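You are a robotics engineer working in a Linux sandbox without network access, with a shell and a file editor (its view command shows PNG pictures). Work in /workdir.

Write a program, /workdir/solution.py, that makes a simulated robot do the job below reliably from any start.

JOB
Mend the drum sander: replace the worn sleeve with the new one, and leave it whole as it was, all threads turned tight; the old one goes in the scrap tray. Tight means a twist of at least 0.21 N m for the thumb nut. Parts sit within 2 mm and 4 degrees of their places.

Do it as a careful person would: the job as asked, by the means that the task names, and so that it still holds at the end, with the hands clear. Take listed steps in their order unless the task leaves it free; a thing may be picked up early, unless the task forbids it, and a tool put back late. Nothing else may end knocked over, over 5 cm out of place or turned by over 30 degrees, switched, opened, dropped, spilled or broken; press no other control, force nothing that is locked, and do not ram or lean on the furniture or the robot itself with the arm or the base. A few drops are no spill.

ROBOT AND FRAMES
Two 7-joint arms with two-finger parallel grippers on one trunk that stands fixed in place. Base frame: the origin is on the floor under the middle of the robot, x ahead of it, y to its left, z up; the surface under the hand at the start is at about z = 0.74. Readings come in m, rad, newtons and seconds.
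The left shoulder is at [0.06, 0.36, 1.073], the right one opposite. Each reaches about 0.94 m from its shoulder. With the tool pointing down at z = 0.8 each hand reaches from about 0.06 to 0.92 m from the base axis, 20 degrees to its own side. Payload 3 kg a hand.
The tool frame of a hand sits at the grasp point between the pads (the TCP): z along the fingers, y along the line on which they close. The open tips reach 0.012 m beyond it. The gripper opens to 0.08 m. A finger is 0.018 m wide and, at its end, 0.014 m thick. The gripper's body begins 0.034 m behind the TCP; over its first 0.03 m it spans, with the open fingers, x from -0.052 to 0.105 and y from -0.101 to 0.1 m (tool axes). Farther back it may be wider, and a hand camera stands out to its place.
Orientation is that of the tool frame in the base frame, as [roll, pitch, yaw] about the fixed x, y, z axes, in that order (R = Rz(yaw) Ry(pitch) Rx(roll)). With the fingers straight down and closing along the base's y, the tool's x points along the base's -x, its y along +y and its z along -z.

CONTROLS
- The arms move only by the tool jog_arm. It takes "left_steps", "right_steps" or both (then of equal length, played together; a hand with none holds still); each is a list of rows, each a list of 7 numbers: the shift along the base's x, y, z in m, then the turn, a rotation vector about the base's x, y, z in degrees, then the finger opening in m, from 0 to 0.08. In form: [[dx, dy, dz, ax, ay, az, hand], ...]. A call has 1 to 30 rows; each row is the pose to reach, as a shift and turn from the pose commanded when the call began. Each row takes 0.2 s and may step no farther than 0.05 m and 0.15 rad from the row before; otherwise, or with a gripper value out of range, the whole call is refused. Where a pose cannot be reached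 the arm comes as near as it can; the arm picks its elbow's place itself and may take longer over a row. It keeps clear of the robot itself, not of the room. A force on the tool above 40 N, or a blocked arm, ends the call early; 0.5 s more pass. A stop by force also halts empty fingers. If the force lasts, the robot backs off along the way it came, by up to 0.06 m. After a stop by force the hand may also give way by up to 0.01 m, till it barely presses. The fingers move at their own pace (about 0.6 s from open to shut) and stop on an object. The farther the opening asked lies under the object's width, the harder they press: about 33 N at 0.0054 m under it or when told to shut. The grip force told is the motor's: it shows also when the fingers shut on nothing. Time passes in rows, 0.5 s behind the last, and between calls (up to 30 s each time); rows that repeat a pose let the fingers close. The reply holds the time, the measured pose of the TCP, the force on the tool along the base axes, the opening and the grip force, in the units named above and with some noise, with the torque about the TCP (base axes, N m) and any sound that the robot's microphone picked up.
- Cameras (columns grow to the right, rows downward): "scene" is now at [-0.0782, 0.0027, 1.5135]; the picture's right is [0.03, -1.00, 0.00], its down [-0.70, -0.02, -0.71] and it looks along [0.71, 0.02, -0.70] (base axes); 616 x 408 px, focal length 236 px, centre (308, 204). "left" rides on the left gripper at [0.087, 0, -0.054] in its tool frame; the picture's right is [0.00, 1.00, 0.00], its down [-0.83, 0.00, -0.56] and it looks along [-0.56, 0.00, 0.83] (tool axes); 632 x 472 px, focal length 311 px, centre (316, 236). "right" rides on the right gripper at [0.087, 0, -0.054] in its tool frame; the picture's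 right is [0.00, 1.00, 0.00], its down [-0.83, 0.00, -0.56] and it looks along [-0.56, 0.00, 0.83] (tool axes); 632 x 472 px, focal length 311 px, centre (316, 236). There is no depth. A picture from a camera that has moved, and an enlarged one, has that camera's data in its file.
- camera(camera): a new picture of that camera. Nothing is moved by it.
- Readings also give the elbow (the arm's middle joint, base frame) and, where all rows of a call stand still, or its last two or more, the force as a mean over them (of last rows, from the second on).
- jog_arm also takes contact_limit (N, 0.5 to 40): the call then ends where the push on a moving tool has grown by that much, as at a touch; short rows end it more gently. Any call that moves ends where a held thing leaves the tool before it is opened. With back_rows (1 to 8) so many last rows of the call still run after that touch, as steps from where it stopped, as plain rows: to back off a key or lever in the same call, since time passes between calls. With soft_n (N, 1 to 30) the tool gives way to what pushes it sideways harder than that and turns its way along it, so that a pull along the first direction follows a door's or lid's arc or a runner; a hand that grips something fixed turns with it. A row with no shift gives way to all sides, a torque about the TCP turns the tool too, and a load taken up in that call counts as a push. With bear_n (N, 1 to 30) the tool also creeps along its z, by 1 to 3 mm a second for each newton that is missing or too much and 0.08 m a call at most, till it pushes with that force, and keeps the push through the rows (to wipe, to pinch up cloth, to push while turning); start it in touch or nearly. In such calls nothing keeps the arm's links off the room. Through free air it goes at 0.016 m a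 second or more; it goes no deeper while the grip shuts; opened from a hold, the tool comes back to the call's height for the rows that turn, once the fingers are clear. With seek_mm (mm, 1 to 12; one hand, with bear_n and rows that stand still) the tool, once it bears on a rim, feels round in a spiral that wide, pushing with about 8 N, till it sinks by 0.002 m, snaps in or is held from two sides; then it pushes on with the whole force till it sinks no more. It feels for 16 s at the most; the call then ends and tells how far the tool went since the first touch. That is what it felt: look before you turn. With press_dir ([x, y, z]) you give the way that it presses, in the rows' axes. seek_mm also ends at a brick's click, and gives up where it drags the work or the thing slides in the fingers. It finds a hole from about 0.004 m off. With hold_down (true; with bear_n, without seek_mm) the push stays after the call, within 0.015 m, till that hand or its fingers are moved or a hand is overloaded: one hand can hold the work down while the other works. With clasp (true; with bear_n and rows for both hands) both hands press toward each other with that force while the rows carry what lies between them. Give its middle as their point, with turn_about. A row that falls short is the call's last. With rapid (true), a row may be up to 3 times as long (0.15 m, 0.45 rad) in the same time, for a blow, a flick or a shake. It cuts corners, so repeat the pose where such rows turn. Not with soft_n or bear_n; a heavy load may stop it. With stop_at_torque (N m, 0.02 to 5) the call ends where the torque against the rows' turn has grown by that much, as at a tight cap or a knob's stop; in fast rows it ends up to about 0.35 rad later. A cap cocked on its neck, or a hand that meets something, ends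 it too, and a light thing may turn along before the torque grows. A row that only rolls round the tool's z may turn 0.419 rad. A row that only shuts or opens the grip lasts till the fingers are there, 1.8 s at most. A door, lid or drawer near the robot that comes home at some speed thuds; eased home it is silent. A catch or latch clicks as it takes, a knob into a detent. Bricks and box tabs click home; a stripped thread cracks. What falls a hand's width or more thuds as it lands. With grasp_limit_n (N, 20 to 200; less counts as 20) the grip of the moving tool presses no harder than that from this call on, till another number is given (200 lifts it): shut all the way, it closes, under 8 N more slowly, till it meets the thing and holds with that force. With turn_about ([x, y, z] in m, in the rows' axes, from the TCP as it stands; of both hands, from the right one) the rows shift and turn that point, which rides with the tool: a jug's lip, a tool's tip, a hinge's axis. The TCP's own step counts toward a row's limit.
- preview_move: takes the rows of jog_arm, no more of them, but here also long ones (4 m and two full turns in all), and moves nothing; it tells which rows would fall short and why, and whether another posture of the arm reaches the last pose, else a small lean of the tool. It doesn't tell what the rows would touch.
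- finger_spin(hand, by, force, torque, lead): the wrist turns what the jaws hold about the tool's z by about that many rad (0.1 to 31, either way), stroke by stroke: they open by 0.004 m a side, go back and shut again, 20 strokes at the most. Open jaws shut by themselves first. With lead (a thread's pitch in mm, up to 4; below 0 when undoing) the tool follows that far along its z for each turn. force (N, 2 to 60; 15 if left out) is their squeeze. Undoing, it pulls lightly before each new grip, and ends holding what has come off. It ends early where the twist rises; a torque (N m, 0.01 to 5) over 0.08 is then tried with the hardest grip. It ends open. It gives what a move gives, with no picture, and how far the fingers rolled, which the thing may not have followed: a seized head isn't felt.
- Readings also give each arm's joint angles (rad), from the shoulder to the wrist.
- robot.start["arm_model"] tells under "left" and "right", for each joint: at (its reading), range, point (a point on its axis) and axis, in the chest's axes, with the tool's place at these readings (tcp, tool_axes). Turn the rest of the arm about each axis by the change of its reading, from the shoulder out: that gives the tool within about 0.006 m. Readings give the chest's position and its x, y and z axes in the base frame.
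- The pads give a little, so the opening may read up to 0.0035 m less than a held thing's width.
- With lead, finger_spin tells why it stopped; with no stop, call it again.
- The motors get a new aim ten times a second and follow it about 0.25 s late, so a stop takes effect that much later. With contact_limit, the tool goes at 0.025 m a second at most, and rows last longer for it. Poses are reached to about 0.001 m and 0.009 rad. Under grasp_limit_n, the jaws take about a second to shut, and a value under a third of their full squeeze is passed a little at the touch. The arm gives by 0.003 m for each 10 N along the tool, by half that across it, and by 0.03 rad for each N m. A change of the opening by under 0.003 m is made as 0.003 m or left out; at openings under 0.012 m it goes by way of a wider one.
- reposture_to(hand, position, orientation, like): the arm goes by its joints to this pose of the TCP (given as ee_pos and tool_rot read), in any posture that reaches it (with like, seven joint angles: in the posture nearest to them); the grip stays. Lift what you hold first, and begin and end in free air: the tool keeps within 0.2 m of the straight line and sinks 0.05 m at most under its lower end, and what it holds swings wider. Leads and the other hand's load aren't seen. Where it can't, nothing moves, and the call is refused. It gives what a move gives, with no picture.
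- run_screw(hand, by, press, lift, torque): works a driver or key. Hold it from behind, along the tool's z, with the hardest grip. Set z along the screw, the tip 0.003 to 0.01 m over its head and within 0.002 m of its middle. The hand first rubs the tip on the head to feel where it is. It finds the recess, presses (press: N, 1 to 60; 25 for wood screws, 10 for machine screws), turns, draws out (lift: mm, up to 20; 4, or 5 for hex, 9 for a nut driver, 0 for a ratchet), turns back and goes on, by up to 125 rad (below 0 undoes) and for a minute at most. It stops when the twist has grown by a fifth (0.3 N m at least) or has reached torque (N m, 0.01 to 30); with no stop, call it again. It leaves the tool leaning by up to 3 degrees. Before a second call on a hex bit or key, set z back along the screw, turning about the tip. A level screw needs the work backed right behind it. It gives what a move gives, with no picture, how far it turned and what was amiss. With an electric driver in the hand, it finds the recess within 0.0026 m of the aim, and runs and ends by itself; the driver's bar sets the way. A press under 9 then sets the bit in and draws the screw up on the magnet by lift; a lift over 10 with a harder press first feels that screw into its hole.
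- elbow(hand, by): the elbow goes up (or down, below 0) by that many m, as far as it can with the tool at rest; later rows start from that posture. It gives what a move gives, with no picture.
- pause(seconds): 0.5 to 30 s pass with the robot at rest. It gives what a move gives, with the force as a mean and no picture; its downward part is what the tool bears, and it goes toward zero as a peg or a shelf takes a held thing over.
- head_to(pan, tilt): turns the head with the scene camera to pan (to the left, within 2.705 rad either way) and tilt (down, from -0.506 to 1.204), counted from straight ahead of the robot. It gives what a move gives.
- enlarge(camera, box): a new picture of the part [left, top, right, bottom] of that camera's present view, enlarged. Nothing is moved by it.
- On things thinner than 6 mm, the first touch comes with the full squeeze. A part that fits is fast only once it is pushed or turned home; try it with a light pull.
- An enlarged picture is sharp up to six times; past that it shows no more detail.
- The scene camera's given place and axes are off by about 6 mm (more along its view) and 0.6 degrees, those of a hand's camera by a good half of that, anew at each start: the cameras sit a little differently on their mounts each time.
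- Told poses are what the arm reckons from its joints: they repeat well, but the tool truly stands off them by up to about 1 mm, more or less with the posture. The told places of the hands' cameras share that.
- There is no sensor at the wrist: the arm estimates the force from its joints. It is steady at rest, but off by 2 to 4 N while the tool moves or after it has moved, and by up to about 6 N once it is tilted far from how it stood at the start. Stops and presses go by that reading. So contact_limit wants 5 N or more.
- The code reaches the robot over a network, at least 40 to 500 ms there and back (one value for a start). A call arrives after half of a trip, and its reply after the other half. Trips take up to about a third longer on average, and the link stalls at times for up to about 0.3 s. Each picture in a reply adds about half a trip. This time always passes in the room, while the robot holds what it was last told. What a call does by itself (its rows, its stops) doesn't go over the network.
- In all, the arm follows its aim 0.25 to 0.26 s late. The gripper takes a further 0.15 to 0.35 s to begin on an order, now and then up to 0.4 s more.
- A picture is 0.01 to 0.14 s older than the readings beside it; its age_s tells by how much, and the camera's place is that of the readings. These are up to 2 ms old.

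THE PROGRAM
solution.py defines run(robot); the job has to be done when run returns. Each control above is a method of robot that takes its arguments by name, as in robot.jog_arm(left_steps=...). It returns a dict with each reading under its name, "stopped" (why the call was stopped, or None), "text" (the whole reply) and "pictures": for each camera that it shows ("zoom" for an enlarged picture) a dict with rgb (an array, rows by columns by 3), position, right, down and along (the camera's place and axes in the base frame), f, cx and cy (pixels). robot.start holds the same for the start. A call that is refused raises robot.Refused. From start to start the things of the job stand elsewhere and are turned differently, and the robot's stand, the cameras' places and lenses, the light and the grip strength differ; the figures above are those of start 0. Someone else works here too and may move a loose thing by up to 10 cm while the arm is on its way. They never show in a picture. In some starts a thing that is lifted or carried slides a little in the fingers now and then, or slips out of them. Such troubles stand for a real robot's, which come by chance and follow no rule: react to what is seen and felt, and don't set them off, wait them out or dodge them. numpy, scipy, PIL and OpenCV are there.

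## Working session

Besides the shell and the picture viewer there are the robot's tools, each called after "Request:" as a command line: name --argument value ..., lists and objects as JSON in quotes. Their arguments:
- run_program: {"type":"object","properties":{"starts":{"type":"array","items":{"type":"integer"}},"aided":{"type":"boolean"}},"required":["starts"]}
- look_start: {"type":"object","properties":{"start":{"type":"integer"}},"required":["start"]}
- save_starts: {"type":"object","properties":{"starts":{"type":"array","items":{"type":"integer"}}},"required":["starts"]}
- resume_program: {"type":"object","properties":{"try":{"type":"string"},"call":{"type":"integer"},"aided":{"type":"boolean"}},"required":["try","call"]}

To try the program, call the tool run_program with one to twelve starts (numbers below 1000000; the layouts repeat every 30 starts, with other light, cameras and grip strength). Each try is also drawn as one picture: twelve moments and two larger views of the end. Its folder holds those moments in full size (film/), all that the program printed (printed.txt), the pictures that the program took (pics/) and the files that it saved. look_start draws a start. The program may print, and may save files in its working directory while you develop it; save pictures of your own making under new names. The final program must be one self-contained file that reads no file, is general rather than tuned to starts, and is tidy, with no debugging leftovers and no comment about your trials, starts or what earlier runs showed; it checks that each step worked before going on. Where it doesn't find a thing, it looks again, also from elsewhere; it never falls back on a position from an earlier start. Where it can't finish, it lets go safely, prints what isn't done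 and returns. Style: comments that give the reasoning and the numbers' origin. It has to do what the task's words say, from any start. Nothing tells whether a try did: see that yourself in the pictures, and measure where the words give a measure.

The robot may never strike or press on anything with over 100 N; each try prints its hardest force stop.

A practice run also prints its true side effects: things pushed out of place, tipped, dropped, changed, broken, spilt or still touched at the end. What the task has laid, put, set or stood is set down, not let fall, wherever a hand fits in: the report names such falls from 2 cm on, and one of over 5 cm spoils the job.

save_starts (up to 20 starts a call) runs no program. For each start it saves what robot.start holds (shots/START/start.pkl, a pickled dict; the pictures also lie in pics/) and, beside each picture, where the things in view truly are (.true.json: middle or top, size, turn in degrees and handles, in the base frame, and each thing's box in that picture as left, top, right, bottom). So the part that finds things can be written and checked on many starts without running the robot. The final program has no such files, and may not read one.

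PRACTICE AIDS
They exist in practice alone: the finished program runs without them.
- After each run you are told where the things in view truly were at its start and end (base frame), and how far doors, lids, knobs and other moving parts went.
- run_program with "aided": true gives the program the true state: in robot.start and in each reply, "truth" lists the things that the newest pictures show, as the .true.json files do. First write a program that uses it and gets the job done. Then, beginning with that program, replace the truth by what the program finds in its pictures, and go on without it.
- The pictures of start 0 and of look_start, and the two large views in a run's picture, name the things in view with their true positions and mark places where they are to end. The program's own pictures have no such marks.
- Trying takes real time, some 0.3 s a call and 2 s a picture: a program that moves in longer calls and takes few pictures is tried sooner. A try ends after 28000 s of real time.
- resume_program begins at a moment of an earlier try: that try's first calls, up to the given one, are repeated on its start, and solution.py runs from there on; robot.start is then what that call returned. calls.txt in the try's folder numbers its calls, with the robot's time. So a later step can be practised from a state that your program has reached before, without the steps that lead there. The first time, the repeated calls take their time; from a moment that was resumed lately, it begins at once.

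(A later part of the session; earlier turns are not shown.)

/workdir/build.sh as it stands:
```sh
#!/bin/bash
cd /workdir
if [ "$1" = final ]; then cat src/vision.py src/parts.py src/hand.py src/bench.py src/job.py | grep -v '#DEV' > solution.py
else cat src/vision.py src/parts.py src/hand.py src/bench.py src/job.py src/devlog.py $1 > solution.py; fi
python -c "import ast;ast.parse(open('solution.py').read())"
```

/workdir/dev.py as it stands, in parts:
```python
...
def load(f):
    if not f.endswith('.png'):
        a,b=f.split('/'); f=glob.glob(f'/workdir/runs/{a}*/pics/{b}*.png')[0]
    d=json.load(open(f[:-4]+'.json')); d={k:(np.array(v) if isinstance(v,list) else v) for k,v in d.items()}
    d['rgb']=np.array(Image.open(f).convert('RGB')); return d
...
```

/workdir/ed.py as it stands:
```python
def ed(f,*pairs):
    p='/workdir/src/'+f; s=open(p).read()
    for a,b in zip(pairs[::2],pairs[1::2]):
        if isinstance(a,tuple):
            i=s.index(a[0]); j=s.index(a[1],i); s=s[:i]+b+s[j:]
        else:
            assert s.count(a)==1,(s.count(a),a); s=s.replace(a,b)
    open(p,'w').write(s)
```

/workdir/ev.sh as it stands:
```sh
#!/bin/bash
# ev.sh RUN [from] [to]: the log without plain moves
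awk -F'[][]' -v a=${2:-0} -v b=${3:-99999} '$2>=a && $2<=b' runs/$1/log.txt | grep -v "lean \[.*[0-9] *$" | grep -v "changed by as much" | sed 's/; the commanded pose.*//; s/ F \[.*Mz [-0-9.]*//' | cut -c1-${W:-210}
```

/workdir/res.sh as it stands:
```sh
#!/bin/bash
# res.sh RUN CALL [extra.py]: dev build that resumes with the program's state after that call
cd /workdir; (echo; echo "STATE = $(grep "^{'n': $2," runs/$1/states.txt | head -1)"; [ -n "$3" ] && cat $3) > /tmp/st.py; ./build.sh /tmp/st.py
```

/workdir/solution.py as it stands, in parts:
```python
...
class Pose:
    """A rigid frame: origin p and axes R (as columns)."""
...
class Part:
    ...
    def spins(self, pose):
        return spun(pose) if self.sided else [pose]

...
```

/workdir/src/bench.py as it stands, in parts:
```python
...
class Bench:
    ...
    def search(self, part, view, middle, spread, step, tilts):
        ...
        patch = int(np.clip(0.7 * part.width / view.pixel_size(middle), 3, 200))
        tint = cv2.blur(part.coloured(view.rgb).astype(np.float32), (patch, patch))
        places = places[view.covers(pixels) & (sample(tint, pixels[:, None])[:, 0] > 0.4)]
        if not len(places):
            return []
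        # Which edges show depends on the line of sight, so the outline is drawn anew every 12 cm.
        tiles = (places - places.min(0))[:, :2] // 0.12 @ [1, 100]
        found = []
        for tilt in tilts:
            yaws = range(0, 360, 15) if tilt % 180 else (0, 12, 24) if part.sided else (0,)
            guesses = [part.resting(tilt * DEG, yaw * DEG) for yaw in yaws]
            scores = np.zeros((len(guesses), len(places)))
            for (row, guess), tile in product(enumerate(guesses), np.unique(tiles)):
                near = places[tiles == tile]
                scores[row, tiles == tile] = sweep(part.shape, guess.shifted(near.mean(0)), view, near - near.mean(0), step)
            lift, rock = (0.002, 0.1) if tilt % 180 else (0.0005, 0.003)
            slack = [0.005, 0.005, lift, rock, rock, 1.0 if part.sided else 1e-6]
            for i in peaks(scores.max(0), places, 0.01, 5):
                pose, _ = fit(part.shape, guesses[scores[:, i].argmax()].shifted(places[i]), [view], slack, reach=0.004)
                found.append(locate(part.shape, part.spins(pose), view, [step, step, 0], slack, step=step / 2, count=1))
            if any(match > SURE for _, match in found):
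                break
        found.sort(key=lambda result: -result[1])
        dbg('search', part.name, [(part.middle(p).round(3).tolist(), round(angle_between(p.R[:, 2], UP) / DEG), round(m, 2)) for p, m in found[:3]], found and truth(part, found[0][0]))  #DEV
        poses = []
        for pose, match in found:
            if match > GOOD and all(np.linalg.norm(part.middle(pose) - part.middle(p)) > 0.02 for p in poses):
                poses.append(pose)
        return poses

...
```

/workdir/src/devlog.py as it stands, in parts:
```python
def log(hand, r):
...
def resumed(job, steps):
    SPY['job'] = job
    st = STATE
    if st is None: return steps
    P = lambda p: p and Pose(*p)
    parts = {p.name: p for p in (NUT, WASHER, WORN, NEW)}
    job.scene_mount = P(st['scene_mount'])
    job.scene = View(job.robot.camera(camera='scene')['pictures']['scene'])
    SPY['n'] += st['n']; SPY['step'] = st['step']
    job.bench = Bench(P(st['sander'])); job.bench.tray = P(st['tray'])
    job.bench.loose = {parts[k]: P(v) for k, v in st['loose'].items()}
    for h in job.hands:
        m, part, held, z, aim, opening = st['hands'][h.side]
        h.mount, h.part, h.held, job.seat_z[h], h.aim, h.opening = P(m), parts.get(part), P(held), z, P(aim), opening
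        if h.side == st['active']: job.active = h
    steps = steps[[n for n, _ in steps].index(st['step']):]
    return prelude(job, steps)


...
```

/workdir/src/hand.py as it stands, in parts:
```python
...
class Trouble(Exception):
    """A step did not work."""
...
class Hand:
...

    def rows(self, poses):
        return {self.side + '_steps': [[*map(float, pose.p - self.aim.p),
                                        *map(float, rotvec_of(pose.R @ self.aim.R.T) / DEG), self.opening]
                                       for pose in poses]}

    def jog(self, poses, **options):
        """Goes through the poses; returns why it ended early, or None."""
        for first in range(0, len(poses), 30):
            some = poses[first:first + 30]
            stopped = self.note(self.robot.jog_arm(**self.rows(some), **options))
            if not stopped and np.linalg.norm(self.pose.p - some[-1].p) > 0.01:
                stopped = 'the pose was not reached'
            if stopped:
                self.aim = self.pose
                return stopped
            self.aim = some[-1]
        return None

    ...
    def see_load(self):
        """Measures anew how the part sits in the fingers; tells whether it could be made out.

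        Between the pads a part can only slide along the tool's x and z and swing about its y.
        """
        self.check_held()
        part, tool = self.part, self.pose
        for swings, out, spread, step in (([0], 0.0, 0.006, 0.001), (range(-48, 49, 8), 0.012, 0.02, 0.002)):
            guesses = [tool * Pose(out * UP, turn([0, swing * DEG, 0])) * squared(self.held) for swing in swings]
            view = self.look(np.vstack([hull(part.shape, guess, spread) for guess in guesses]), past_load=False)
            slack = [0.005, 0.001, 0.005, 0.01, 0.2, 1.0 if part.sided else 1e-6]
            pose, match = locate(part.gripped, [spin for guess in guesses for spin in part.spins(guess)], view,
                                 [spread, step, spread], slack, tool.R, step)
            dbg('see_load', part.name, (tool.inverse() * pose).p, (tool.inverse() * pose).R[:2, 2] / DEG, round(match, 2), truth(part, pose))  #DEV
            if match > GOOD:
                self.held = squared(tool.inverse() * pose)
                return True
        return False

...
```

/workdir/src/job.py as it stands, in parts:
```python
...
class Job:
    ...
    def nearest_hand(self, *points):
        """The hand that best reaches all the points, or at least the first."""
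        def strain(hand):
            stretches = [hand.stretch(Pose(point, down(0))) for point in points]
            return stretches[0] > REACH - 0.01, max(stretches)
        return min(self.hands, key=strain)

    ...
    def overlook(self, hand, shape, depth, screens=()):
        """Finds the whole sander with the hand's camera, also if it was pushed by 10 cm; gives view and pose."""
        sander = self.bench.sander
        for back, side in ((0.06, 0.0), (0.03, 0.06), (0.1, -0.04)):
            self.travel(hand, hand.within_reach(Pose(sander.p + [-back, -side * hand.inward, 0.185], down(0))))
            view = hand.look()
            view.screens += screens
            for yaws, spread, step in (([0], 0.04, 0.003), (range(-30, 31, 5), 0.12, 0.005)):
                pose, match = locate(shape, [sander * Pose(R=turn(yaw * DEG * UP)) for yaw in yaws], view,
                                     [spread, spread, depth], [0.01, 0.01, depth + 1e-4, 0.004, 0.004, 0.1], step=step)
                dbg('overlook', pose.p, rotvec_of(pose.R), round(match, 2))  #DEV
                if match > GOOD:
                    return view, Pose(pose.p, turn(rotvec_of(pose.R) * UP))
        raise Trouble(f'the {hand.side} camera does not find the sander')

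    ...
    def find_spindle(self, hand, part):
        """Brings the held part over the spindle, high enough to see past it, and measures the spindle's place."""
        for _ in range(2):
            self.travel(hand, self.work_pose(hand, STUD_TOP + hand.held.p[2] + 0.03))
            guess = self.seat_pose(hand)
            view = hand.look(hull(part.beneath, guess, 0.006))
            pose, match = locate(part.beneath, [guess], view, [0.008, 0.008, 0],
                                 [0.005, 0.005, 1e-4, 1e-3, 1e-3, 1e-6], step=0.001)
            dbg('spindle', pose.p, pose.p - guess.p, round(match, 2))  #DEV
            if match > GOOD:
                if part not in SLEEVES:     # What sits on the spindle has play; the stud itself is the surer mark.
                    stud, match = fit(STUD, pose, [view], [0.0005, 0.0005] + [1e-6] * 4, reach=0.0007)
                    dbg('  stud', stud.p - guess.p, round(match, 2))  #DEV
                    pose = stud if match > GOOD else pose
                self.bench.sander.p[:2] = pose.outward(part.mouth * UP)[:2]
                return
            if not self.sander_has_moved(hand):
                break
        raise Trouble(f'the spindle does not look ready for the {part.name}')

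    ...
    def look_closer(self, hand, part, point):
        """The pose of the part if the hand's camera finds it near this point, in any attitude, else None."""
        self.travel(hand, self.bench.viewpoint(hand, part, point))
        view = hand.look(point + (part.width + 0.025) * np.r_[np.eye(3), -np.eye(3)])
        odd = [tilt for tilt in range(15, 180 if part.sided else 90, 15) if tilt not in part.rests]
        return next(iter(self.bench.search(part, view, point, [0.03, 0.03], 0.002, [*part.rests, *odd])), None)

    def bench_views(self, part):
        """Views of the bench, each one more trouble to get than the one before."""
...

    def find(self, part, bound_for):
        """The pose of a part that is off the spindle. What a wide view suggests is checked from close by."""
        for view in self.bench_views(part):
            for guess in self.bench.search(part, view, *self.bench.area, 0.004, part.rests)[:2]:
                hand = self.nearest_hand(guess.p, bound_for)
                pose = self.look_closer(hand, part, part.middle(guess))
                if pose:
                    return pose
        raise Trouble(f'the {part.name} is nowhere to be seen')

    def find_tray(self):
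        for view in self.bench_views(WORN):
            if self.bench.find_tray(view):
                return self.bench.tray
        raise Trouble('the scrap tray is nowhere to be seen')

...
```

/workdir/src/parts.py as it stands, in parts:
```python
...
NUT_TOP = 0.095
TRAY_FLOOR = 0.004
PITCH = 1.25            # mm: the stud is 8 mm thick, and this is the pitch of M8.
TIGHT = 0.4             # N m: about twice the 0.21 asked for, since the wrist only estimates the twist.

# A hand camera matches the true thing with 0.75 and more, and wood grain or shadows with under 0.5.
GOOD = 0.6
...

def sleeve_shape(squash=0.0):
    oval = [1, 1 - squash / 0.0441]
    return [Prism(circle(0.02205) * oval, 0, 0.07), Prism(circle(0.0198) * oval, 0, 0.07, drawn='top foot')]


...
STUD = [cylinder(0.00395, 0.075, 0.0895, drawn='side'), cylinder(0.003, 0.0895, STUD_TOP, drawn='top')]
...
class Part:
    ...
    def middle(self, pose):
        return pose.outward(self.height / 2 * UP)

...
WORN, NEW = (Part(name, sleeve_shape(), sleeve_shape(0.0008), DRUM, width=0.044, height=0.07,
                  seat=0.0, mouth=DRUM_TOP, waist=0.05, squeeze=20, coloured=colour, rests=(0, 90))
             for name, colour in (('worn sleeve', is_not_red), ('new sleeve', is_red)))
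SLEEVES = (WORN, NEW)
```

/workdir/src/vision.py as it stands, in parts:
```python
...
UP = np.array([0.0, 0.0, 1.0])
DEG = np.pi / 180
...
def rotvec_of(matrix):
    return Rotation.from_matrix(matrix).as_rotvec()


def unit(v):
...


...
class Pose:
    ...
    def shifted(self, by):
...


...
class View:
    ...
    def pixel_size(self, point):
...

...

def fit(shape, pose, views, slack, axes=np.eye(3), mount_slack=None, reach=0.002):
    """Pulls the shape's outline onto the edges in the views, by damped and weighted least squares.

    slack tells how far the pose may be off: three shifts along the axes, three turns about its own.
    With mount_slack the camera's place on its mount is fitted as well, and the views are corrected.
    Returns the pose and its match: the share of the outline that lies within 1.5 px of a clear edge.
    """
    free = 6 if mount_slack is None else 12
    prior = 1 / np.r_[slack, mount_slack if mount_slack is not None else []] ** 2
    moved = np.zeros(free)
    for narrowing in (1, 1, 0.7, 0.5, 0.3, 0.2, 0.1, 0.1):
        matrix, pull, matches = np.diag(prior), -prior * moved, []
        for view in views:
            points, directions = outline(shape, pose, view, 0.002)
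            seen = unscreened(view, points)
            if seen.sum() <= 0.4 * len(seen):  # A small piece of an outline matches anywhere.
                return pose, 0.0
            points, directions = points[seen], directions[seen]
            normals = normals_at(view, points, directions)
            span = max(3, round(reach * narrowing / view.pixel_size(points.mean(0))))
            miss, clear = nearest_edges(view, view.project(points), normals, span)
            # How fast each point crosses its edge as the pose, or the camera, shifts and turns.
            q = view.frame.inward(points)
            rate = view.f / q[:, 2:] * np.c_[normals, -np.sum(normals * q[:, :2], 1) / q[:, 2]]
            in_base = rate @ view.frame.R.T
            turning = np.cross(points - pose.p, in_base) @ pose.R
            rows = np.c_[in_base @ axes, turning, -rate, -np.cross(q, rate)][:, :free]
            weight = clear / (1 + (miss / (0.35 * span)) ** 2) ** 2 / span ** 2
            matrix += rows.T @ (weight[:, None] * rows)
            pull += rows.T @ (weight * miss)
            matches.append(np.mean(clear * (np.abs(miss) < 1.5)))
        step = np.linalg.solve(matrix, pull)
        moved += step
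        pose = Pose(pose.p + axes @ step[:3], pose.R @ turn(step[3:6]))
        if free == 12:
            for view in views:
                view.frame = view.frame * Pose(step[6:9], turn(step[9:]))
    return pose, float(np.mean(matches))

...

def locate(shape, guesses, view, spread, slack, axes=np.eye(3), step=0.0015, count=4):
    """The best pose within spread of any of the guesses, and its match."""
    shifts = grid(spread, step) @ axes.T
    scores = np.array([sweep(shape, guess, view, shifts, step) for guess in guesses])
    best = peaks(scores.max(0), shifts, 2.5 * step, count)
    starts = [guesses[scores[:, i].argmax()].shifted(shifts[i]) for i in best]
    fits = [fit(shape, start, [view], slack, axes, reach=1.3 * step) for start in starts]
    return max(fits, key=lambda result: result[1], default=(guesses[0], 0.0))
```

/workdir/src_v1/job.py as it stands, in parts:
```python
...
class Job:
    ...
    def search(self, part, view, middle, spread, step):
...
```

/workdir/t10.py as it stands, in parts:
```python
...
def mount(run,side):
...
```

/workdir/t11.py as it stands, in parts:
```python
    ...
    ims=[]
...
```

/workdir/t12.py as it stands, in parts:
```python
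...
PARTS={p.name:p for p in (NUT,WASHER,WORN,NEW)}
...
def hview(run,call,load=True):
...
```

```bash
cd /workdir && python - <<'E'
from ed import ed
ed('vision.py',
"def fit(shape, pose, views, slack, axes=np.eye(3), mount_slack=None, reach=0.002):",
"def fit(shape, pose, views, slack, axes=np.eye(3), mount_slack=None, reach=0.002, play=0.0):",
"""    Returns the pose and its match: the share of the outline that lies within 1.5 px of a clear edge.
""","""    Returns the pose and its match: the share of the outline that lies on a clear edge, within 1.5 px
    or, for a shape of several parts, within the play between them.
""",
"            span = max(3, round(reach * narrowing / view.pixel_size(points.mean(0))))\n",
"""            pixel = view.pixel_size(points.mean(0))
            tolerance = max(1.5, play / pixel)
            span = round(max(2 * tolerance, reach * narrowing / pixel))
""",
"(np.abs(miss) < 1.5)","(np.abs(miss) < tolerance)",
"step=0.0015, count=4):","step=0.0015, count=4, play=0.0):",
"reach=1.3 * step) for","reach=1.3 * step, play=play) for")
E
./build.sh; cat > t13.py <<'E'
from t12 import *
for run in [f'018_start{i}' for i in range(6)]:
    for l in open(f'runs/{run}/log.txt'):
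        m=re.match(r'\[(\d+)\] spindle',l)
        if not m: continue
        c=int(m[1]); v,g,st=hview(run,c); part=PARTS[st['hands'][st['active']][1]]
        if part is NEW: continue
        out=[]
        for play in (0,.0003,.0005):
            p,m=locate(part.beneath,[g],v,[.008,.008,0],[0.005, 0.005, 1e-4, 1e-3, 1e-3, 1e-6], step=0.001,play=play)
            s,ms=fit(STUD,p,[v],[0.0005, 0.0005] + [1e-6] * 4, reach=0.0007)
            _,mf=locate(part.beneath,[g.shifted([0.0,0.02,0])],v,[.008,.008,0],[0.005, 0.005, 1e-4, 1e-3, 1e-3, 1e-6], step=0.001,play=play)
            out.append(f'{(1000*(p.p-g.p)[:2]).round(1)} {m:.2f} (false {mf:.2f}) stud {(1000*(s.p-g.p)[:2]).round(1)} {ms:.2f}')
        print(run,c,part.name[-3:],round(v.pixel_size(g.p+.07*UP)*1000,3),' | '.join(out))
E
python t13.py
```

```text
018_start0 186 her 0.158 [-0.5 -0. ] 0.83 (false 0.21) stud [-0.4  0. ] 0.58 | [-0.5 -0. ] 0.86 (false 0.22) stud [-0.4  0. ] 0.58 | [-0.5 -0. ] 0.90 (false 0.28) stud [-0.4  0.1] 0.58
018_start0 238 nut 0.163 [-0.1 -0.2] 0.74 (false 0.14) stud [-0.  -0.3] 0.55 | [-0.1 -0.2] 0.75 (false 0.15) stud [-0.  -0.3] 0.55 | [-0.1 -0.2] 0.81 (false 0.18) stud [ 0.  -0.2] 0.52
018_start2 208 her 0.155 [0.8 0.8] 0.78 (false 0.28) stud [0.5 0.5] 0.79 | [0.8 0.8] 0.78 (false 0.30) stud [0.5 0.5] 0.79 | [0.8 0.7] 0.88 (false 0.33) stud [0.5 0.5] 0.79
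018_start2 237 nut 0.16 [-0.3 -0.1] 0.70 (false 0.19) stud [-0.1 -0.2] 0.88 | [-0.3 -0.1] 0.72 (false 0.21) stud [-0.1 -0.2] 0.88 | [-0.2 -0.1] 0.94 (false 0.27) stud [-0.1 -0.2] 0.88
018_start3 179 her 0.153 [-0.1  0.5] 0.75 (false 0.24) stud [0.1 0.2] 0.83 | [-0.1  0.5] 0.77 (false 0.25) stud [0.1 0.2] 0.83 | [-0.1  0.5] 0.88 (false 0.31) stud [0.1 0.2] 0.83
018_start3 206 nut 0.161 [-0.2 -0.2] 0.38 (false 0.21) stud [-0.2 -0.3] 0.84 | [-0.2 -0.2] 0.41 (false 0.21) stud [-0.2 -0.3] 0.84 | [-0.2 -0.2] 0.66 (false 0.25) stud [-0.2 -0.2] 0.84
018_start3 242 nut 0.161 [-0.2 -0.1] 0.36 (false 0.20) stud [-0.1 -0.1] 0.85 | [-0.2 -0.1] 0.40 (false 0.20) stud [-0.1 -0.1] 0.85 | [-0.2 -0. ] 0.70 (false 0.24) stud [-0.1 -0.1] 0.85
018_start3 282 nut 0.161 [-0.1 -0.2] 0.39 (false 0.18) stud [-0.1 -0.2] 0.82 | [-0.1 -0.2] 0.41 (false 0.19) stud [-0.1 -0.2] 0.82 | [-0.1 -0.1] 0.72 (false 0.24) stud [-0.1 -0.1] 0.82
018_start3 324 nut 0.161 [0. 0.] 0.37 (false 0.19) stud [0.1 0. ] 0.82 | [0. 0.] 0.40 (false 0.20) stud [0.1 0. ] 0.82 | [0.  0.1] 0.70 (false 0.23) stud [0.1 0.1] 0.82
018_start3 359 nut 0.16 [-0.1 -0.1] 0.38 (false 0.18) stud [-0.1 -0.1] 0.84 | [-0.1 -0.1] 0.42 (false 0.18) stud [-0.1 -0.1] 0.84 | [-0.1 -0.1] 0.72 (false 0.24) stud [-0.1 -0.1] 0.84
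018_start3 395 nut 0.159 [-0.2  0. ] 0.36 (false 0.20) stud [-0.1  0. ] 0.78 | [2.  1.9] 0.39 (false 0.21) stud [1.9 1.9] 0.44 | [-0.2  0. ] 0.65 (false 0.26) stud [-0.1  0. ] 0.78
018_start4 230 her 0.154 [-0.  -0.7] 0.78 (false 0.23) stud [-0.  -0.3] 0.91 | [-0.  -0.7] 0.81 (false 0.24) stud [-0.  -0.3] 0.91 | [ 0.  -0.6] 0.94 (false 0.30) stud [-0.  -0.3] 0.94
018_start4 257 nut 0.16 [-0. -0.] 0.53 (false 0.16) stud [-0.1 -0.1] 0.89 | [-0. -0.] 0.58 (false 0.17) stud [-0.1 -0.1] 0.89 | [0.1 0.1] 0.77 (false 0.20) stud [-0.1 -0.1] 0.90
018_start4 315 nut 0.16 [0.1 0.1] 0.54 (false 0.16) stud [0.1 0.1] 0.86 | [0.1 0.1] 0.58 (false 0.16) stud [0.1 0.1] 0.86 | [0.2 0.2] 0.75 (false 0.21) stud [0.1 0.1] 0.86
018_start4 349 nut 0.16 [0.6 1. ] 0.62 (false 0.18) stud [0.7 0.7] 0.52 | [0.6 1. ] 0.65 (false 0.18) stud [0.7 0.7] 0.52 | [0.6 0.9] 0.69 (false 0.22) stud [0.6 0.6] 0.59
018_start5 167 her 0.16 [-0.6  0.2] 0.90 (false 0.21) stud [-0.5  0.2] 0.74 | [-0.6  0.2] 0.90 (false 0.21) stud [-0.5  0.2] 0.74 | [-0.6  0.2] 0.91 (false 0.27) stud [-0.5  0.2] 0.74
018_start5 193 nut 0.164 [0.8 0.1] 0.58 (false 0.17) stud [0.7 0. ] 0.18 | [0.8 0.1] 0.59 (false 0.19) stud [0.7 0. ] 0.18 | [0.8 0. ] 0.66 (false 0.23) stud [ 0.5 -0.3] 0.30
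018_start5 230 nut 0.161 [1.1 0.4] 0.61 (false 0.23) stud [0.9 0.4] 0.60 | [1.1 0.4] 0.63 (false 0.24) stud [0.9 0.4] 0.60 | [1.1 0.4] 0.81 (false 0.31) stud [0.8 0.3] 0.67
```

```bash
cd /workdir && for r in runs/*; do [ -f $r/log.txt ] && grep -B2 -h "left the tool" $r/log.txt | grep -v TROUBLE | sed "s|^|$(basename $r) |; s/ F \[.*Mz [-0-9.]*//; s/; the commanded.*//" | cut -c1-200; done; for r in runs/018*; do grep -h "search" $r/log.txt | sed "s|^|$(basename $r) |" | cut -c1-230 | head -0; done
```

```text
012_start0 [87] 369 r set_fingers<grip<take_off [0.6492, -0.0062, 0.8783] lean [-0.1  0.1] yaw 44 gap 0.0451 33.0 
012_start0 [88] 372 r feel<take_off<lay_aside [0.6486, -0.0065, 0.9073] lean [-0.   0.1] yaw 44 gap 0.0451 32.9 
012_start0 [89] 373 r move<rise<take_off [0.649, -0.0067, 0.9292] lean [-0.   0.1] yaw 44 gap 0.035 0.0 ['stopped in row 2 (right hand): the held thing left the tool
012_start21 [126] 459 l settle<grip<fetch [0.6489, -0.1448, 0.801] lean [-0.1  0.1] yaw 0 gap 0.0643 0.0 
012_start21 [127] 462 l set_fingers<grip<fetch [0.6488, -0.145, 0.8015] lean [-0.2  0.1] yaw 0 gap 0.043 20.0 
012_start21 [128] 465 l move<rise<travel [0.6487, -0.1454, 0.9415] lean [-0.3  0.3] yaw -0 gap 0.0106 0.1 ['heard: thud', 'stopped in row 6 (left hand): the held thing left the tool
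013_start21 [12] 502 l set_fingers<run<<module> [0.6484, -0.1446, 0.8004] lean [-0.2 -0. ] yaw 0 gap 0.043 2.7 
013_start21 [13] 504 l set_fingers<run<<module> [0.6484, -0.1445, 0.8004] lean [-0.2 -0. ] yaw 0 gap 0.0522 0.0 
013_start21 [14] 506 l set_fingers<run<<module> [0.6483, -0.1445, 0.8001] lean [-0.2 -0. ] yaw 0 gap 0.0416 0.1 ['stopped in row 3 (left hand): the held thing left the tool
013_start21 [15] 508 l set_fingers<run<<module> [0.6483, -0.1445, 0.8001] lean [-0.3 -0. ] yaw 0 gap 0.0515 0.0 
013_start21 [16] 510 l set_fingers<run<<module> [0.6484, -0.1447, 0.8008] lean [-0.3 -0. ] yaw 0 gap 0.0394 29.7 ['heard: crack', 'stopped in row 2 (left hand): the held thing left the tool
017_start0 [240] 653 r settle<grip<pick_up [0.4943, 0.0208, 0.7565] lean [ 0.3 -0.1] yaw -0 gap 0.0458 0.1 
017_start0 [241] 655 r shut<grip<pick_up [0.4943, 0.0208, 0.7565] lean [ 0.3 -0.1] yaw -0 gap 0.0293 32.8 
017_start0 [242] 656 r move<rise<pick_up [0.4945, 0.0201, 0.8888] lean [ 0.4 -0.1] yaw -0 gap 0.0 25.3 ['stopped in row 6 (right hand): the held thing left the tool
017_start0 --
017_start0 [273] 706 r move<rise<travel [0.4548, -0.027, 0.9336] lean [-39.  -22.5] yaw 120 gap 0.0312 32.8 
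017_start0 [274] 713 r move<travel<set_down [0.4592, -0.1072, 0.9332] lean [ -0.  -24.7] yaw 0 gap 0.0312 33.2 
017_start0 [275] 714 r move<travel<set_down [0.459, -0.107, 0.9004] lean [  0.3 -24.7] yaw 0 gap 0.0 0.1 ['heard: thud', 'stopped in row 5 (right hand): the held thing left the tool
017_start21 [162] 541 l settle<grip<pick_up [0.5149, 0.0315, 0.7522] lean [-0.2  0.3] yaw -0 gap 0.0584 0.1 
017_start21 [163] 542 l shut<grip<pick_up [0.5148, 0.0314, 0.7522] lean [-0.2  0.3] yaw -0 gap 0.045 35.5 
017_start21 [164] 544 l move<rise<pick_up [0.5144, 0.0322, 0.8488] lean [0.2 0.1] yaw -0 gap 0.0 26.3 ['stopped in row 4 (left hand): the held thing left the tool
018_start0 [209] see_load thumb nut [ 0.0001 -0.0005  0.0159] [-0.2541 -0.0078] 0.9 truth [0.601, -0.353, 0.775] tilt 0 err [-1.2 -1.8  0.6]
018_start0 [210] 587 r move<rise<travel [0.5996, -0.3543, 0.9285] lean [-0.  -0.3] yaw 0 gap 0.03 32.2 
018_start0 [211] 590 r move<travel<find_spindle [0.6277, -0.1546, 0.9303] lean [-0.1 -0.2] yaw 26 gap 0.0 24.7 ['heard: thud', 'stopped in row 9 (right hand): the held thing left the tool
018_start1 [74] see_load thumb nut [ 0.0001 -0.0002  0.018 ] [-0.4498 -0.1575] 0.92 truth [0.649, -0.005, 0.904] tilt 1 err [0.2 0.1 0.2]
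018_start1 [77] 331 r move<rise<travel [0.649, -0.0047, 0.9299] lean [-0.2 -0.2] yaw -115 gap 0.0314 33.1 
018_start1 [78] 335 r move<travel<set_down [0.6271, -0.0846, 0.9293] lean [ 0.1 -0.2] yaw 175 gap 0.0 18.4 ['heard: thud, thud', 'stopped in row 13 (right hand): the held thing left the tool
018_start2 [176] 538 l move<pick_up<fetch [0.5388, 0.1571, 0.7778] lean [-0.2  0. ] yaw -0 gap 0.0451 33.6 
018_start2 [177] see_load clamp washer [ 0.0002 -0.0002  0.0123] [-0.0826  0.04  ] 0.92 truth [0.538, 0.157, 0.768] tilt 0 err [ 0.6 -0.1 -0. ]
018_start2 [178] 540 l move<rise<travel [0.5394, 0.1568, 0.922] lean [-0.3 -0.3] yaw -0 gap 0.035 0.1 ['heard: thud', 'stopped in row 6 (left hand): the held thing left the tool
018_start3 [289] 658 r let_go<attempt<run [0.5987, -0.014, 0.9802] lean [-0.2 -0.1] yaw -0 gap 0.0304 31.9 
018_start3 [292] 662 r move<travel<set_down [0.6483, -0.2347, 0.8634] lean [-0.  -0.7] yaw 75 gap 0.023 0.0 ['stopped in row 14 (right hand): the held thing left the tool
018_start4 [176] 541 r move<pick_up<fetch [0.7129, -0.3993, 0.7769] lean [-0.3  0.1] yaw -0 gap 0.0449 37.1 
018_start4 [177] see_load clamp washer [-0.      0.0003  0.0128] [-0.044  -0.2664] 0.82 truth [0.713, -0.4, 0.767] tilt 0 err [-0.1  0.9 -0.4]
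018_start4 [178] 543 r move<rise<travel [0.713, -0.3993, 0.8817] lean [-0.3 -0.1] yaw -0 gap 0.0 28.3 ['stopped in row 5 (right hand): the held thing left the tool
018_start4 --
018_start4 [286] 754 r move<pick_up<fetch [0.6495, -0.2344, 0.7811] lean [-0.1 -0.2] yaw 75 gap 0.0296 37.1 
018_start4 [287] see_load thumb nut [0.0005 0.     0.0165] [ 0.0635 -0.2937] 0.93 truth [0.65, -0.235, 0.775] tilt 0 err [-0.6  0.  -0.4]
018_start4 [288] 756 r move<rise<travel [0.6489, -0.234, 0.9008] lean [-0.1 -0.3] yaw 75 gap 0.0 29.0 ['stopped in row 5 (right hand): the held thing left the tool
```

```bash
cd /workdir && ./ev.sh 018_start0 205 240; ./ev.sh 018_start2 176 200;  ./ev.sh 018_start4 285 310; ./ev.sh 017_start0 225 275
```

```text
[209] see_load thumb nut [ 0.0001 -0.0005  0.0159] [-0.2541 -0.0078] 0.9 truth [0.601, -0.353, 0.775] tilt 0 err [-1.2 -1.8  0.6]
[211] 590 r move<travel<find_spindle [0.6277, -0.1546, 0.9303] lean [-0.1 -0.2] yaw 26 gap 0.0 24.7 ['heard: thud', 'stopped in row 9 (right hand): the held thing left the tool
[211] TROUBLE stopped in row 9 (right hand): the held thing left the tool
[217] on_spindle thumb nut [ 0.0028 -0.0034  0.0056] [-0.0009 -0.0013] 0.11
[217] on_spindle thumb nut [-0.0021 -0.002  -0.0013] [0.5044 0.1653] 0.12
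[220] overlook [ 0.6491 -0.0069  0.7963] [-0.0007  0.0009 -0.0034] 0.53
[220] overlook [ 0.6491 -0.0059  0.7963] [ 0.001   0.0007 -0.0068] 0.73
[221] search thumb nut [([0.622, -0.196, 0.75], 0, 0.95), ([0.61, -0.192, 0.75], 0, 0.79), ([0.564, 0.213, 0.75], 0, 0.72)] truth [0.623, -0.198, 0.75] tilt 0 err [-1.1  2.5  0.3]
[223] search thumb nut [([0.622, -0.199, 0.75], 0, 0.93), ([0.61, -0.199, 0.75], 0, 0.2), ([0.632, -0.205, 0.75], 0, 0.14)] truth [0.623, -0.198, 0.75] tilt 0 err [-1.2 -1.4  0.4]
[227] pick_up thumb nut [ 0.0006 -0.0007  0.    ] 0.91 truth [0.623, -0.198, 0.75] tilt 0 err [-0.5 -2.1  0.4]
[235] see_load thumb nut [-0.0008  0.0001  0.0156] [ 0.2168 -0.0721] 0.97 truth [0.623, -0.198, 0.775] tilt 0 err [-0.6 -2.3  0.4]
[238] spindle [ 0.6486 -0.0066  0.7956] [-0.0001 -0.0002  0.    ] 0.74
[238]   stud [-0.     -0.0003  0.    ] 0.55
[239] see_load thumb nut [-0.0008  0.0002  0.015 ] [-0.0399 -0.0413] 0.94 truth [0.65, -0.005, 0.927] tilt 0 err [-0.7 -1.2  0.1]
[177] see_load clamp washer [ 0.0002 -0.0002  0.0123] [-0.0826  0.04  ] 0.92 truth [0.538, 0.157, 0.768] tilt 0 err [ 0.6 -0.1 -0. ]
[178] 540 l move<rise<travel [0.5394, 0.1568, 0.922] lean [-0.3 -0.3] yaw -0 gap 0.035 0.1 ['heard: thud', 'stopped in row 6 (left hand): the held thing left the tool
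[178] TROUBLE stopped in row 6 (left hand): the held thing left the tool
[184] on_spindle clamp washer [ 0.001  -0.0002 -0.0004] [0.0022 0.0009] 0.29
[184] on_spindle clamp washer [ 0.0012 -0.0003 -0.0002] [0.5276 1.5543] 0.3
[187] overlook [0.701  0.0449 0.7964] [-0.0003 -0.0003  0.0034] 0.52
[187] overlook [0.701  0.0449 0.7964] [-0.0003 -0.0003  0.0033] 0.52
[189] overlook [0.7011 0.0436 0.7964] [-0.0008  0.0001 -0.0017] 0.58
[189] overlook [0.7011 0.0436 0.7964] [-0.0008  0.0001 -0.0017] 0.58
[191] overlook [0.7006 0.044  0.7964] [-0.0004  0.001   0.0016] 0.65
[192] search clamp washer [([0.54, 0.156, 0.743], 0, 0.86), ([0.54, 0.156, 0.743], 0, 0.85), ([0.655, 0.05, 0.795], 0, 0.47)] truth [0.539, 0.157, 0.742] tilt 0 err [ 1.4 -1.   0.9]
[194] search clamp washer [([0.539, 0.157, 0.743], 0, 0.94), ([0.536, 0.161, 0.743], 0, 0.23), ([0.537, 0.149, 0.743], 0, 0.19)] truth [0.539, 0.157, 0.742] tilt 0 err [0.2 0.  1.1]
[197] pick_up clamp washer [-0.0001  0.0002 -0.0001] 0.91 truth [0.539, 0.157, 0.742] tilt 0 err [0.1 0.3 1. ]
[287] see_load thumb nut [0.0005 0.     0.0165] [ 0.0635 -0.2937] 0.93 truth [0.65, -0.235, 0.775] tilt 0 err [-0.6  0.  -0.4]
[288] 756 r move<rise<travel [0.6489, -0.234, 0.9008] lean [-0.1 -0.3] yaw 75 gap 0.0 29.0 ['stopped in row 5 (right hand): the held thing left the tool
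[288] TROUBLE stopped in row 5 (right hand): the held thing left the tool
[294] on_spindle thumb nut [-0.0029 -0.0033 -0.0001] [0.0015 0.0005] 0.16
[294] on_spindle thumb nut [-0.0032 -0.0033 -0.0002] [1.1251 0.0512] 0.18
[297] overlook [ 0.7006 -0.0547  0.7959] [-0.      0.0002 -0.0008] 0.53
[297] overlook [ 0.7006 -0.0546  0.7959] [ 0.      0.0002 -0.001 ] 0.55
[299] overlook [ 0.6986 -0.0559  0.7959] [ 0.0002  0.0006 -0.0056] 0.68
[300] search thumb nut [([0.648, -0.236, 0.75], 0, 0.97), ([0.636, -0.232, 0.75], 0, 0.7), ([0.629, -0.23, 0.75], 0, 0.46)] truth [0.65, -0.236, 0.75] tilt 0 err [-2.2  0.1 -0.1]
[302] search thumb nut [([0.649, -0.235, 0.75], 0, 0.88), ([0.638, -0.236, 0.75], 0, 0.3), ([0.633, -0.237, 0.75], 0, 0.22)] truth [0.65, -0.236, 0.75] tilt 0 err [-0.6  0.7 -0. ]
[306] pick_up thumb nut [ 0.0003  0.0001 -0.0002] 0.93 truth [0.65, -0.236, 0.75] tilt 0 err [-0.3  0.8 -0.2]
[225] inserted clamp washer [-0.0001 -0.0002  0.0002]
[229] on_spindle clamp washer [-0.0003 -0.      0.0006] [0.0171 0.0279] 0.89
[229] STEP screw the thumb nut tight
[230] search thumb nut [([0.496, 0.022, 0.75], 0, 0.94), ([0.562, 0.212, 0.75], 0, 0.7), ([0.486, 0.021, 0.75], 0, 0.65)] truth [0.495, 0.022, 0.75] tilt 0 err [1.1 0.1 0.4]
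[233] search thumb nut [([0.494, 0.021, 0.75], 0, 0.96), ([0.484, 0.023, 0.75], 0, 0.24), ([0.488, 0.031, 0.75], 0, 0.13)] truth [0.495, 0.022, 0.75] tilt 0 err [-0.6 -1.4  0.4]
[236] pick_up thumb nut [ 0.0002 -0.0002  0.0001] 0.96 truth [0.495, 0.022, 0.75] tilt 0 err [-0.4 -1.5  0.5]
[242] 656 r move<rise<pick_up [0.4945, 0.0201, 0.8888] lean [ 0.4 -0.1] yaw -0 gap 0.0 25.3 ['stopped in row 6 (right hand): the held thing left the tool
[242] TROUBLE stopped in row 6 (right hand): the held thing left the tool
[248] on_spindle thumb nut [-0.0002  0.003   0.011 ] [-0.0027 -0.0012] 0.16
[248] on_spindle thumb nut [0.     0.0031 0.0109] [-0.0863  0.2011] 0.15
[251] overlook [ 0.6489 -0.006   0.7964] [0.0015 0.0009 0.0048] 0.59
[251] overlook [ 0.6489 -0.006   0.7964] [0.0015 0.0009 0.0051] 0.59
[253] overlook [ 0.6491 -0.0087  0.7964] [-0.001   0.0009  0.0119] 0.55
[253] overlook [ 0.6491 -0.0057  0.7964] [-0.0002  0.0004  0.0108] 0.52
[255] overlook [ 0.6483 -0.0061  0.7964] [0.001  0.0012 0.0066] 0.64
[256] search thumb nut [([0.454, -0.028, 0.75], 0, 0.87), ([0.451, -0.027, 0.75], 0, 0.8), ([0.564, 0.213, 0.75], 0, 0.63)] truth [0.456, -0.028, 0.75] tilt 180 err [-1.8  0.4  0.4]
[258] search thumb nut [([0.456, -0.029, 0.75], 180, 0.93), ([0.456, -0.029, 0.75], 0, 0.42), ([0.446, -0.029, 0.75], 0, 0.25)] truth [0.456, -0.028, 0.75] tilt 180 err [-0.3 -1.2  0.4]
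[262] pick_up thumb nut [ 0.0006 -0.0002  0.0001] 0.84 truth [0.456, -0.028, 0.75] tilt 180 err [ 0.3 -1.4  0.5]
[270] see_load thumb nut [ 0.0051 -0.0003 -0.0019] [-40.7273  -0.2103] 0.81 truth [0.456, -0.028, 0.922] tilt 180 err [-0.1 -0.8 -0.1]
[275] 714 r move<travel<set_down [0.459, -0.107, 0.9004] lean [  0.3 -24.7] yaw 0 gap 0.0 0.1 ['heard: thud', 'stopped in row 5 (right hand): the held thing left the tool
[275] TROUBLE stopped in row 5 (right hand): the held thing left the tool
```

```bash
cd /workdir && python - <<'E'
import json,glob
for s in range(30):
    f=glob.glob(f'shots/{s}/pics/*scene*.true.json')[0]
    t=json.load(open(f))
    t=t if isinstance(t,list) else t.get('things',t)
    if s==0: print([ (x['name'],{k:v for k,v in x.items() if k not in('name','box')}) for x in t])
    d={x['name']:x for x in t}
    sp=d['thumb nut']['centre']
    print(s,sp[:2],[(n[:22],[round(x['centre'][0]-sp[0],3),round(x['centre'][1]-sp[1],3)],x.get('size'),x.get('turn',x.get('yaw'))) for n,x in d.items() if 'centre' in x and n not in ('thumb nut','clamp washer','worn sleeve','new sleeve','scrap tray') and 'sander' != n[-6:]])
E
```

```text
[('new sleeve', {'centre': [0.597, -0.259, 0.775], 'size': [0.044, 0.044, 0.07], 'yaw': 171.0, 'tilt': 0, 'foot_top_z': [0.74, 0.81]}), ('clamp washer', {'centre': [0.65, -0.005, 0.868], 'size': [0.046, 0.046, 0.005], 'yaw': -90.0, 'tilt': 0, 'foot_top_z': [0.866, 0.871]}), ('thumb nut', {'centre': [0.65, -0.005, 0.881], 'size': [0.032, 0.032, 0.02], 'yaw': -90.0, 'tilt': 0, 'foot_top_z': [0.871, 0.891]}), ('worn sleeve', {'centre': [0.65, -0.005, 0.831], 'size': [0.044, 0.044, 0.07], 'yaw': -90.0, 'tilt': 0, 'foot_top_z': [0.796, 0.866]}), ('scrap tray', {'top': [0.62, 0.265, 0.744], 'size': [0.118, 0.098], 'yaw': -90.0}), ('mailer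 leaflet', {'centre': [0.833, -0.395, 0.873], 'size': [0.42, 0.193, 0.265], 'yaw': 90.0, 'tilt': 0, 'foot_top_z': [0.74, 1.005]}), ('scrap tray', {'centre': [0.62, 0.265, 0.755], 'size': [0.13, 0.11, 0.03], 'yaw': -90.0, 'tilt': 0, 'foot_top_z': [0.74, 0.77]}), ('sander leaflet', {'centre': [0.84, 0.393, 0.873], 'size': [0.42, 0.193, 0.265], 'yaw': -92.0, 'tilt': 0, 'foot_top_z': [0.74, 1.005]})]
0 [0.65, -0.005] [('mailer leaflet', [0.183, -0.39], [0.42, 0.193, 0.265], 90.0), ('sander leaflet', [0.19, 0.398], [0.42, 0.193, 0.265], -92.0)]
1 [0.65, -0.005] [('mailer leaflet', [0.183, -0.39], [0.42, 0.193, 0.265], 90.0)]
2 [0.7, 0.045] [('mailer leaflet', [0.183, -0.39], [0.42, 0.193, 0.265], 90.0)]
3 [0.7, -0.055] []
4 [0.7, -0.055] []
5 [0.65, 0.045] [('mailer leaflet', [0.183, -0.39], [0.42, 0.193, 0.265], 90.0)]
6 [0.65, -0.055] [('sander leaflet', [0.181, 0.394], [0.42, 0.193, 0.265], -89.0)]
7 [0.7, -0.105] []
8 [0.7, -0.055] []
9 [0.7, -0.005] [('sander leaflet', [0.154, 0.394], [0.42, 0.193, 0.265], -93.0)]
10 [0.7, -0.005] [('mailer leaflet', [0.183, -0.39], [0.42, 0.193, 0.265], 90.0)]
11 [0.7, -0.055] []
12 [0.7, -0.005] [('sander leaflet', [0.147, 0.4], [0.42, 0.193, 0.265], -91.0), ('mailer leaflet', [0.183, -0.39], [0.42, 0.193, 0.265], 90.0)]
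13 [0.7, -0.055] []
14 [0.7, -0.055] [('sander leaflet', [0.189, 0.381], [0.42, 0.193, 0.265], -79.0)]
15 [0.65, -0.005] []
16 [0.7, -0.055] []
17 [0.7, -0.055] [('sander leaflet', [0.215, 0.39], [0.42, 0.193, 0.265], -95.0)]
18 [0.7, 0.045] []
19 [0.65, -0.055] [('sander leaflet', [0.172, 0.396], [0.42, 0.193, 0.265], -93.0), ('white mailer tuck flap', [0.197, 0.03], None, None)]
20 [0.65, -0.005] [('sander leaflet', [0.16, 0.396], [0.42, 0.193, 0.265], -93.0), ('mailer leaflet', [0.183, -0.39], [0.42, 0.193, 0.265], 90.0)]
21 [0.7, 0.095] []
22 [0.65, -0.105] [('sander leaflet', [0.174, 0.399], [0.42, 0.193, 0.265], -89.0)]
23 [0.65, -0.055] [('mailer leaflet', [0.183, -0.39], [0.42, 0.193, 0.265], 90.0), ('sander leaflet', [0.161, 0.383], [0.42, 0.193, 0.265], -85.0)]
24 [0.65, -0.005] [('sander leaflet', [0.19, 0.383], [0.42, 0.193, 0.265], -88.0)]
25 [0.7, -0.055] []
26 [0.7, -0.055] [('sander leaflet', [0.208, 0.384], [0.42, 0.193, 0.265], -84.0)]
27 [0.7, -0.055] []
28 [0.7, -0.055] [('sander leaflet', [0.155, 0.397], [0.42, 0.193, 0.265], -92.0)]
29 [0.7, 0.045] [('sander leaflet', [0.163, 0.394], [0.42, 0.193, 0.265], -94.0)]
```

View /workdir/start0/pics/000_scene.png

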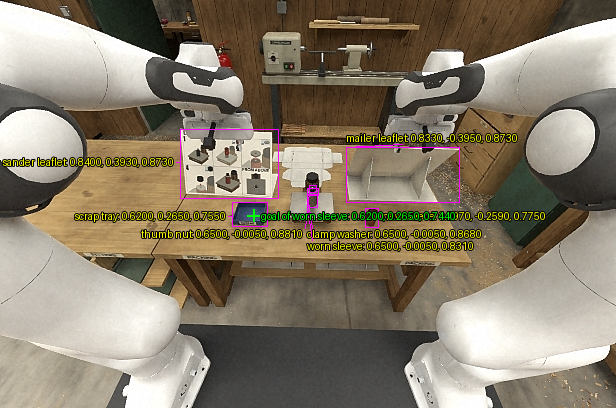

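```bash
cd /workdir && python - <<'E'
from ed import ed
ed('parts.py',
("# A hand camera matches the true","\n\ndef sleeve_shape"),
"""# A hand camera matches a true part with 0.75 and more, and wood grain or shadows with under 0.5.
# The sander has faint edges, grey on grey, but so many that a false place stays under 0.35.
FAIR = 0.45
GOOD = 0.6
SURE = 0.85
""",
"TRAY_FLOOR = 0.004\n","TRAY_FLOOR = 0.004\nPLAY = 0.0005           # How far a part may sit off the spindle's axis.\n")
ed('hand.py',
("    def rows(self, poses):","    def jog("),
"""    def rows(self, poses):
        rows, before = [], np.zeros(3)
        for pose in poses:
            turned = rotvec_of(pose.R @ self.aim.R.T)
            # Past half a turn the rotation vector has to go on growing, not flip over.
            before = min((turned, turned - 2 * np.pi * unit(turned)), key=lambda v: np.linalg.norm(v - before))
            rows.append([*map(float, pose.p - self.aim.p), *map(float, before / DEG), self.opening])
        return {self.side + '_steps': rows}

""")
ed('job.py',
"for yaws, spread, step in (([0], 0.04, 0.003), (range(-30, 31, 5), 0.12, 0.005)):",
"for yaws, spread, step, enough in (([0], 0.04, 0.003, GOOD), (range(-30, 31, 5), 0.12, 0.005, FAIR)):",
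"""                if match > GOOD:
                    return view, Pose""","""                if match > enough:
                    return view, Pose""",
"[0.005, 0.005, 1e-4, 1e-3, 1e-3, 1e-6], step=0.001)","[0.005, 0.005, 1e-4, 1e-3, 1e-3, 1e-6], step=0.001, play=PLAY)",
"""            if match > GOOD:
                if part not in SLEEVES:""","""            if match > FAIR:
                if part not in SLEEVES:""",
("    def find(self, part, bound_for):","    def find_tray("),
'''    def leads(self, part):
        """Poses where the part may lie: first where it was last seen, then what wider views suggest."""
        if part in self.bench.loose:
            yield self.bench.loose[part]
        for view in self.bench_views(part):
            yield from self.bench.search(part, view, *self.bench.area, 0.004, part.rests)[:3]

    def find(self, part, bound_for):
        """The pose of a part that is off the spindle, as seen from close by."""
        checked = []
        for guess in self.leads(part):
            point = part.middle(guess)
            if all(np.linalg.norm(point - other) > 0.015 for other in checked):
                checked.append(point)
                pose = self.look_closer(self.nearest_hand(point, bound_for), part, point)
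                if pose:
                    return pose
        raise Trouble(f'the {part.name} is nowhere to be seen')

''')
E
./ev.sh 018_start4 188 228 | cut -c1-200
```

```text
[189] overlook [ 0.7009 -0.0548  0.7959] [-0.0001  0.0009 -0.001 ] 0.55
[189] overlook [ 0.7009 -0.0546  0.7959] [ 0.      0.0008 -0.001 ] 0.53
[191] overlook [ 0.7007 -0.0556  0.7959] [-0.0011 -0.0004 -0.0011] 0.6
[191] overlook [ 0.7007 -0.0556  0.7959] [-0.0011 -0.0004 -0.0014] 0.59
[193] overlook [ 0.7006 -0.0529  0.7959] [ 0.0014  0.0008 -0.0048] 0.78
[194] search clamp washer [([0.73, 0.184, 0.742], 0, 0.86), ([0.712, -0.4, 0.742], 0, 0.74), ([0.655, -0.047, 0.794], 0, 0.24)] truth [0.714, -0.399, 0.742] tilt 0 err [1.580e+01 5.829e+02 3.000e-01]
[197] search clamp washer [([0.722, 0.178, 0.763], 82, 0.61), ([0.722, 0.197, 0.763], 80, 0.41), ([0.721, 0.186, 0.763], 80, 0.4)] truth [0.714, -0.399, 0.742] tilt 0 err [  8.  577.2  20.6]
[197] TROUBLE no hand gets at the clamp washer
[201] on_spindle clamp washer [ 0.0007 -0.0001  0.0001] [-0.0077 -0.0017] 0.32
[201] on_spindle clamp washer [ 0.0014  0.0005 -0.001 ] [-2.2184 -0.6728] 0.36
[204] overlook [ 0.7008 -0.0547  0.7959] [-0.0002  0.0007 -0.0022] 0.55
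[204] overlook [ 0.7008 -0.0545  0.7959] [-0.0001  0.0008 -0.0028] 0.53
[206] overlook [ 0.7007 -0.0555  0.7959] [-0.001  -0.0009 -0.0041] 0.6
[206] overlook [ 0.7007 -0.0555  0.7959] [-0.0012 -0.0009 -0.0044] 0.61
[207] search clamp washer [([0.729, 0.184, 0.742], 0, 0.83), ([0.712, -0.401, 0.742], 0, 0.73), ([0.66, -0.048, 0.794], 0, 0.38)] truth [0.714, -0.399, 0.742] tilt 0 err [1.460e+01 5.825e+02 3.000e-01
[210] search clamp washer [([0.723, 0.188, 0.763], 77, 0.33), ([0.723, 0.194, 0.763], 77, 0.32), ([0.722, 0.178, 0.763], 78, 0.3)] truth [0.714, -0.399, 0.742] tilt 0 err [  8.6 586.9  20.7]
[213] search clamp washer [([0.714, -0.399, 0.742], 0, 0.86), ([0.708, -0.398, 0.742], 0, 0.21), ([0.708, -0.404, 0.742], 0, 0.18)] truth [0.714, -0.399, 0.742] tilt 0 err [-0.3  0.1  0.4]
[216] pick_up clamp washer [ 0.0003 -0.0001 -0.0004] 0.87 truth [0.714, -0.399, 0.742] tilt 0 err [-0.1  0.  -0.1]
[224] see_load clamp washer [-0.0004  0.0001  0.013 ] [-0.2559  0.1428] 0.82 truth [0.715, -0.399, 0.767] tilt 0 err [-0.5  0.6 -0.2]
```

```bash
cd /workdir && python - <<'E'
from ed import ed
ed('bench.py',
"""        for tilt in tilts:
            yaws =""","""        for tilt in tilts:
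            odd = tilt not in part.rests    # It would have to lean on something, so that takes more to believe.
            if odd and any(match > SURE for _, match in found):
                break
            yaws =""",
"""                found.append(locate(part.shape, part.spins(pose), view, [step, step, 0], slack, step=step / 2, count=1))
            if any(match > SURE for _, match in found):
                break
""","""                pose, match = locate(part.shape, part.spins(pose), view, [step, step, 0], slack, step=step / 2, count=1)
                found.append((pose, match - 0.1 * odd))
""")
E
cat > mkstate.py <<'E'
# mkstate.py RUN CALL STEP ACTIVE: appends a state made from the log of an old run
from t10 import *
run,call,step,active=sys.argv[1:5]
P=lambda p:(p.p.tolist(),p.R.tolist())
hands={}
for s in ('left','right'):
    p,m=mount(run,s); hands[s]=(P(m),None,None,float(p[2]),None,0.06)
p,_=mount(run,active)
st=dict(n=int(call),step=step,sander=P(Pose(p)),tray=P(Pose(p+[-.03,.27,-.056])),scene_mount=P(Pose()),loose=eval(sys.argv[5]) if len(sys.argv)>5 else {},active=active,hands=hands)
st['loose']={k:P(Pose(v)) for k,v in st['loose'].items()}
print(repr(st),file=open(f'runs/{run}/states.txt','a'))
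E
sed -i 's/P(held), z, P(aim), opening/P(held), z, P(aim) or h.aim, opening/' src/devlog.py
./build.sh; python mkstate.py 017_start0 255 'screw the thumb nut tight' right "{'worn sleeve':[.62,.265,.744]}"; ./res.sh 017_start0 255; tail -2 solution.py | cut -c1-300
```

```text
STATE = {'n': 255, 'step': 'screw the thumb nut tight', 'sander': ([0.6497, -0.006, 0.7957], [[1.0, 0.0, 0.0], [0.0, 1.0, 0.0], [0.0, 0.0, 1.0]]), 'tray': ([0.6197, 0.264, 0.7396999999999999], [[1.0, 0.0, 0.0], [0.0, 1.0, 0.0], [0.0, 0.0, 1.0]]), 'scene_mount': ([0.0, 0.0, 0.0], [[1.0, 0.0, 0.0], [0
```

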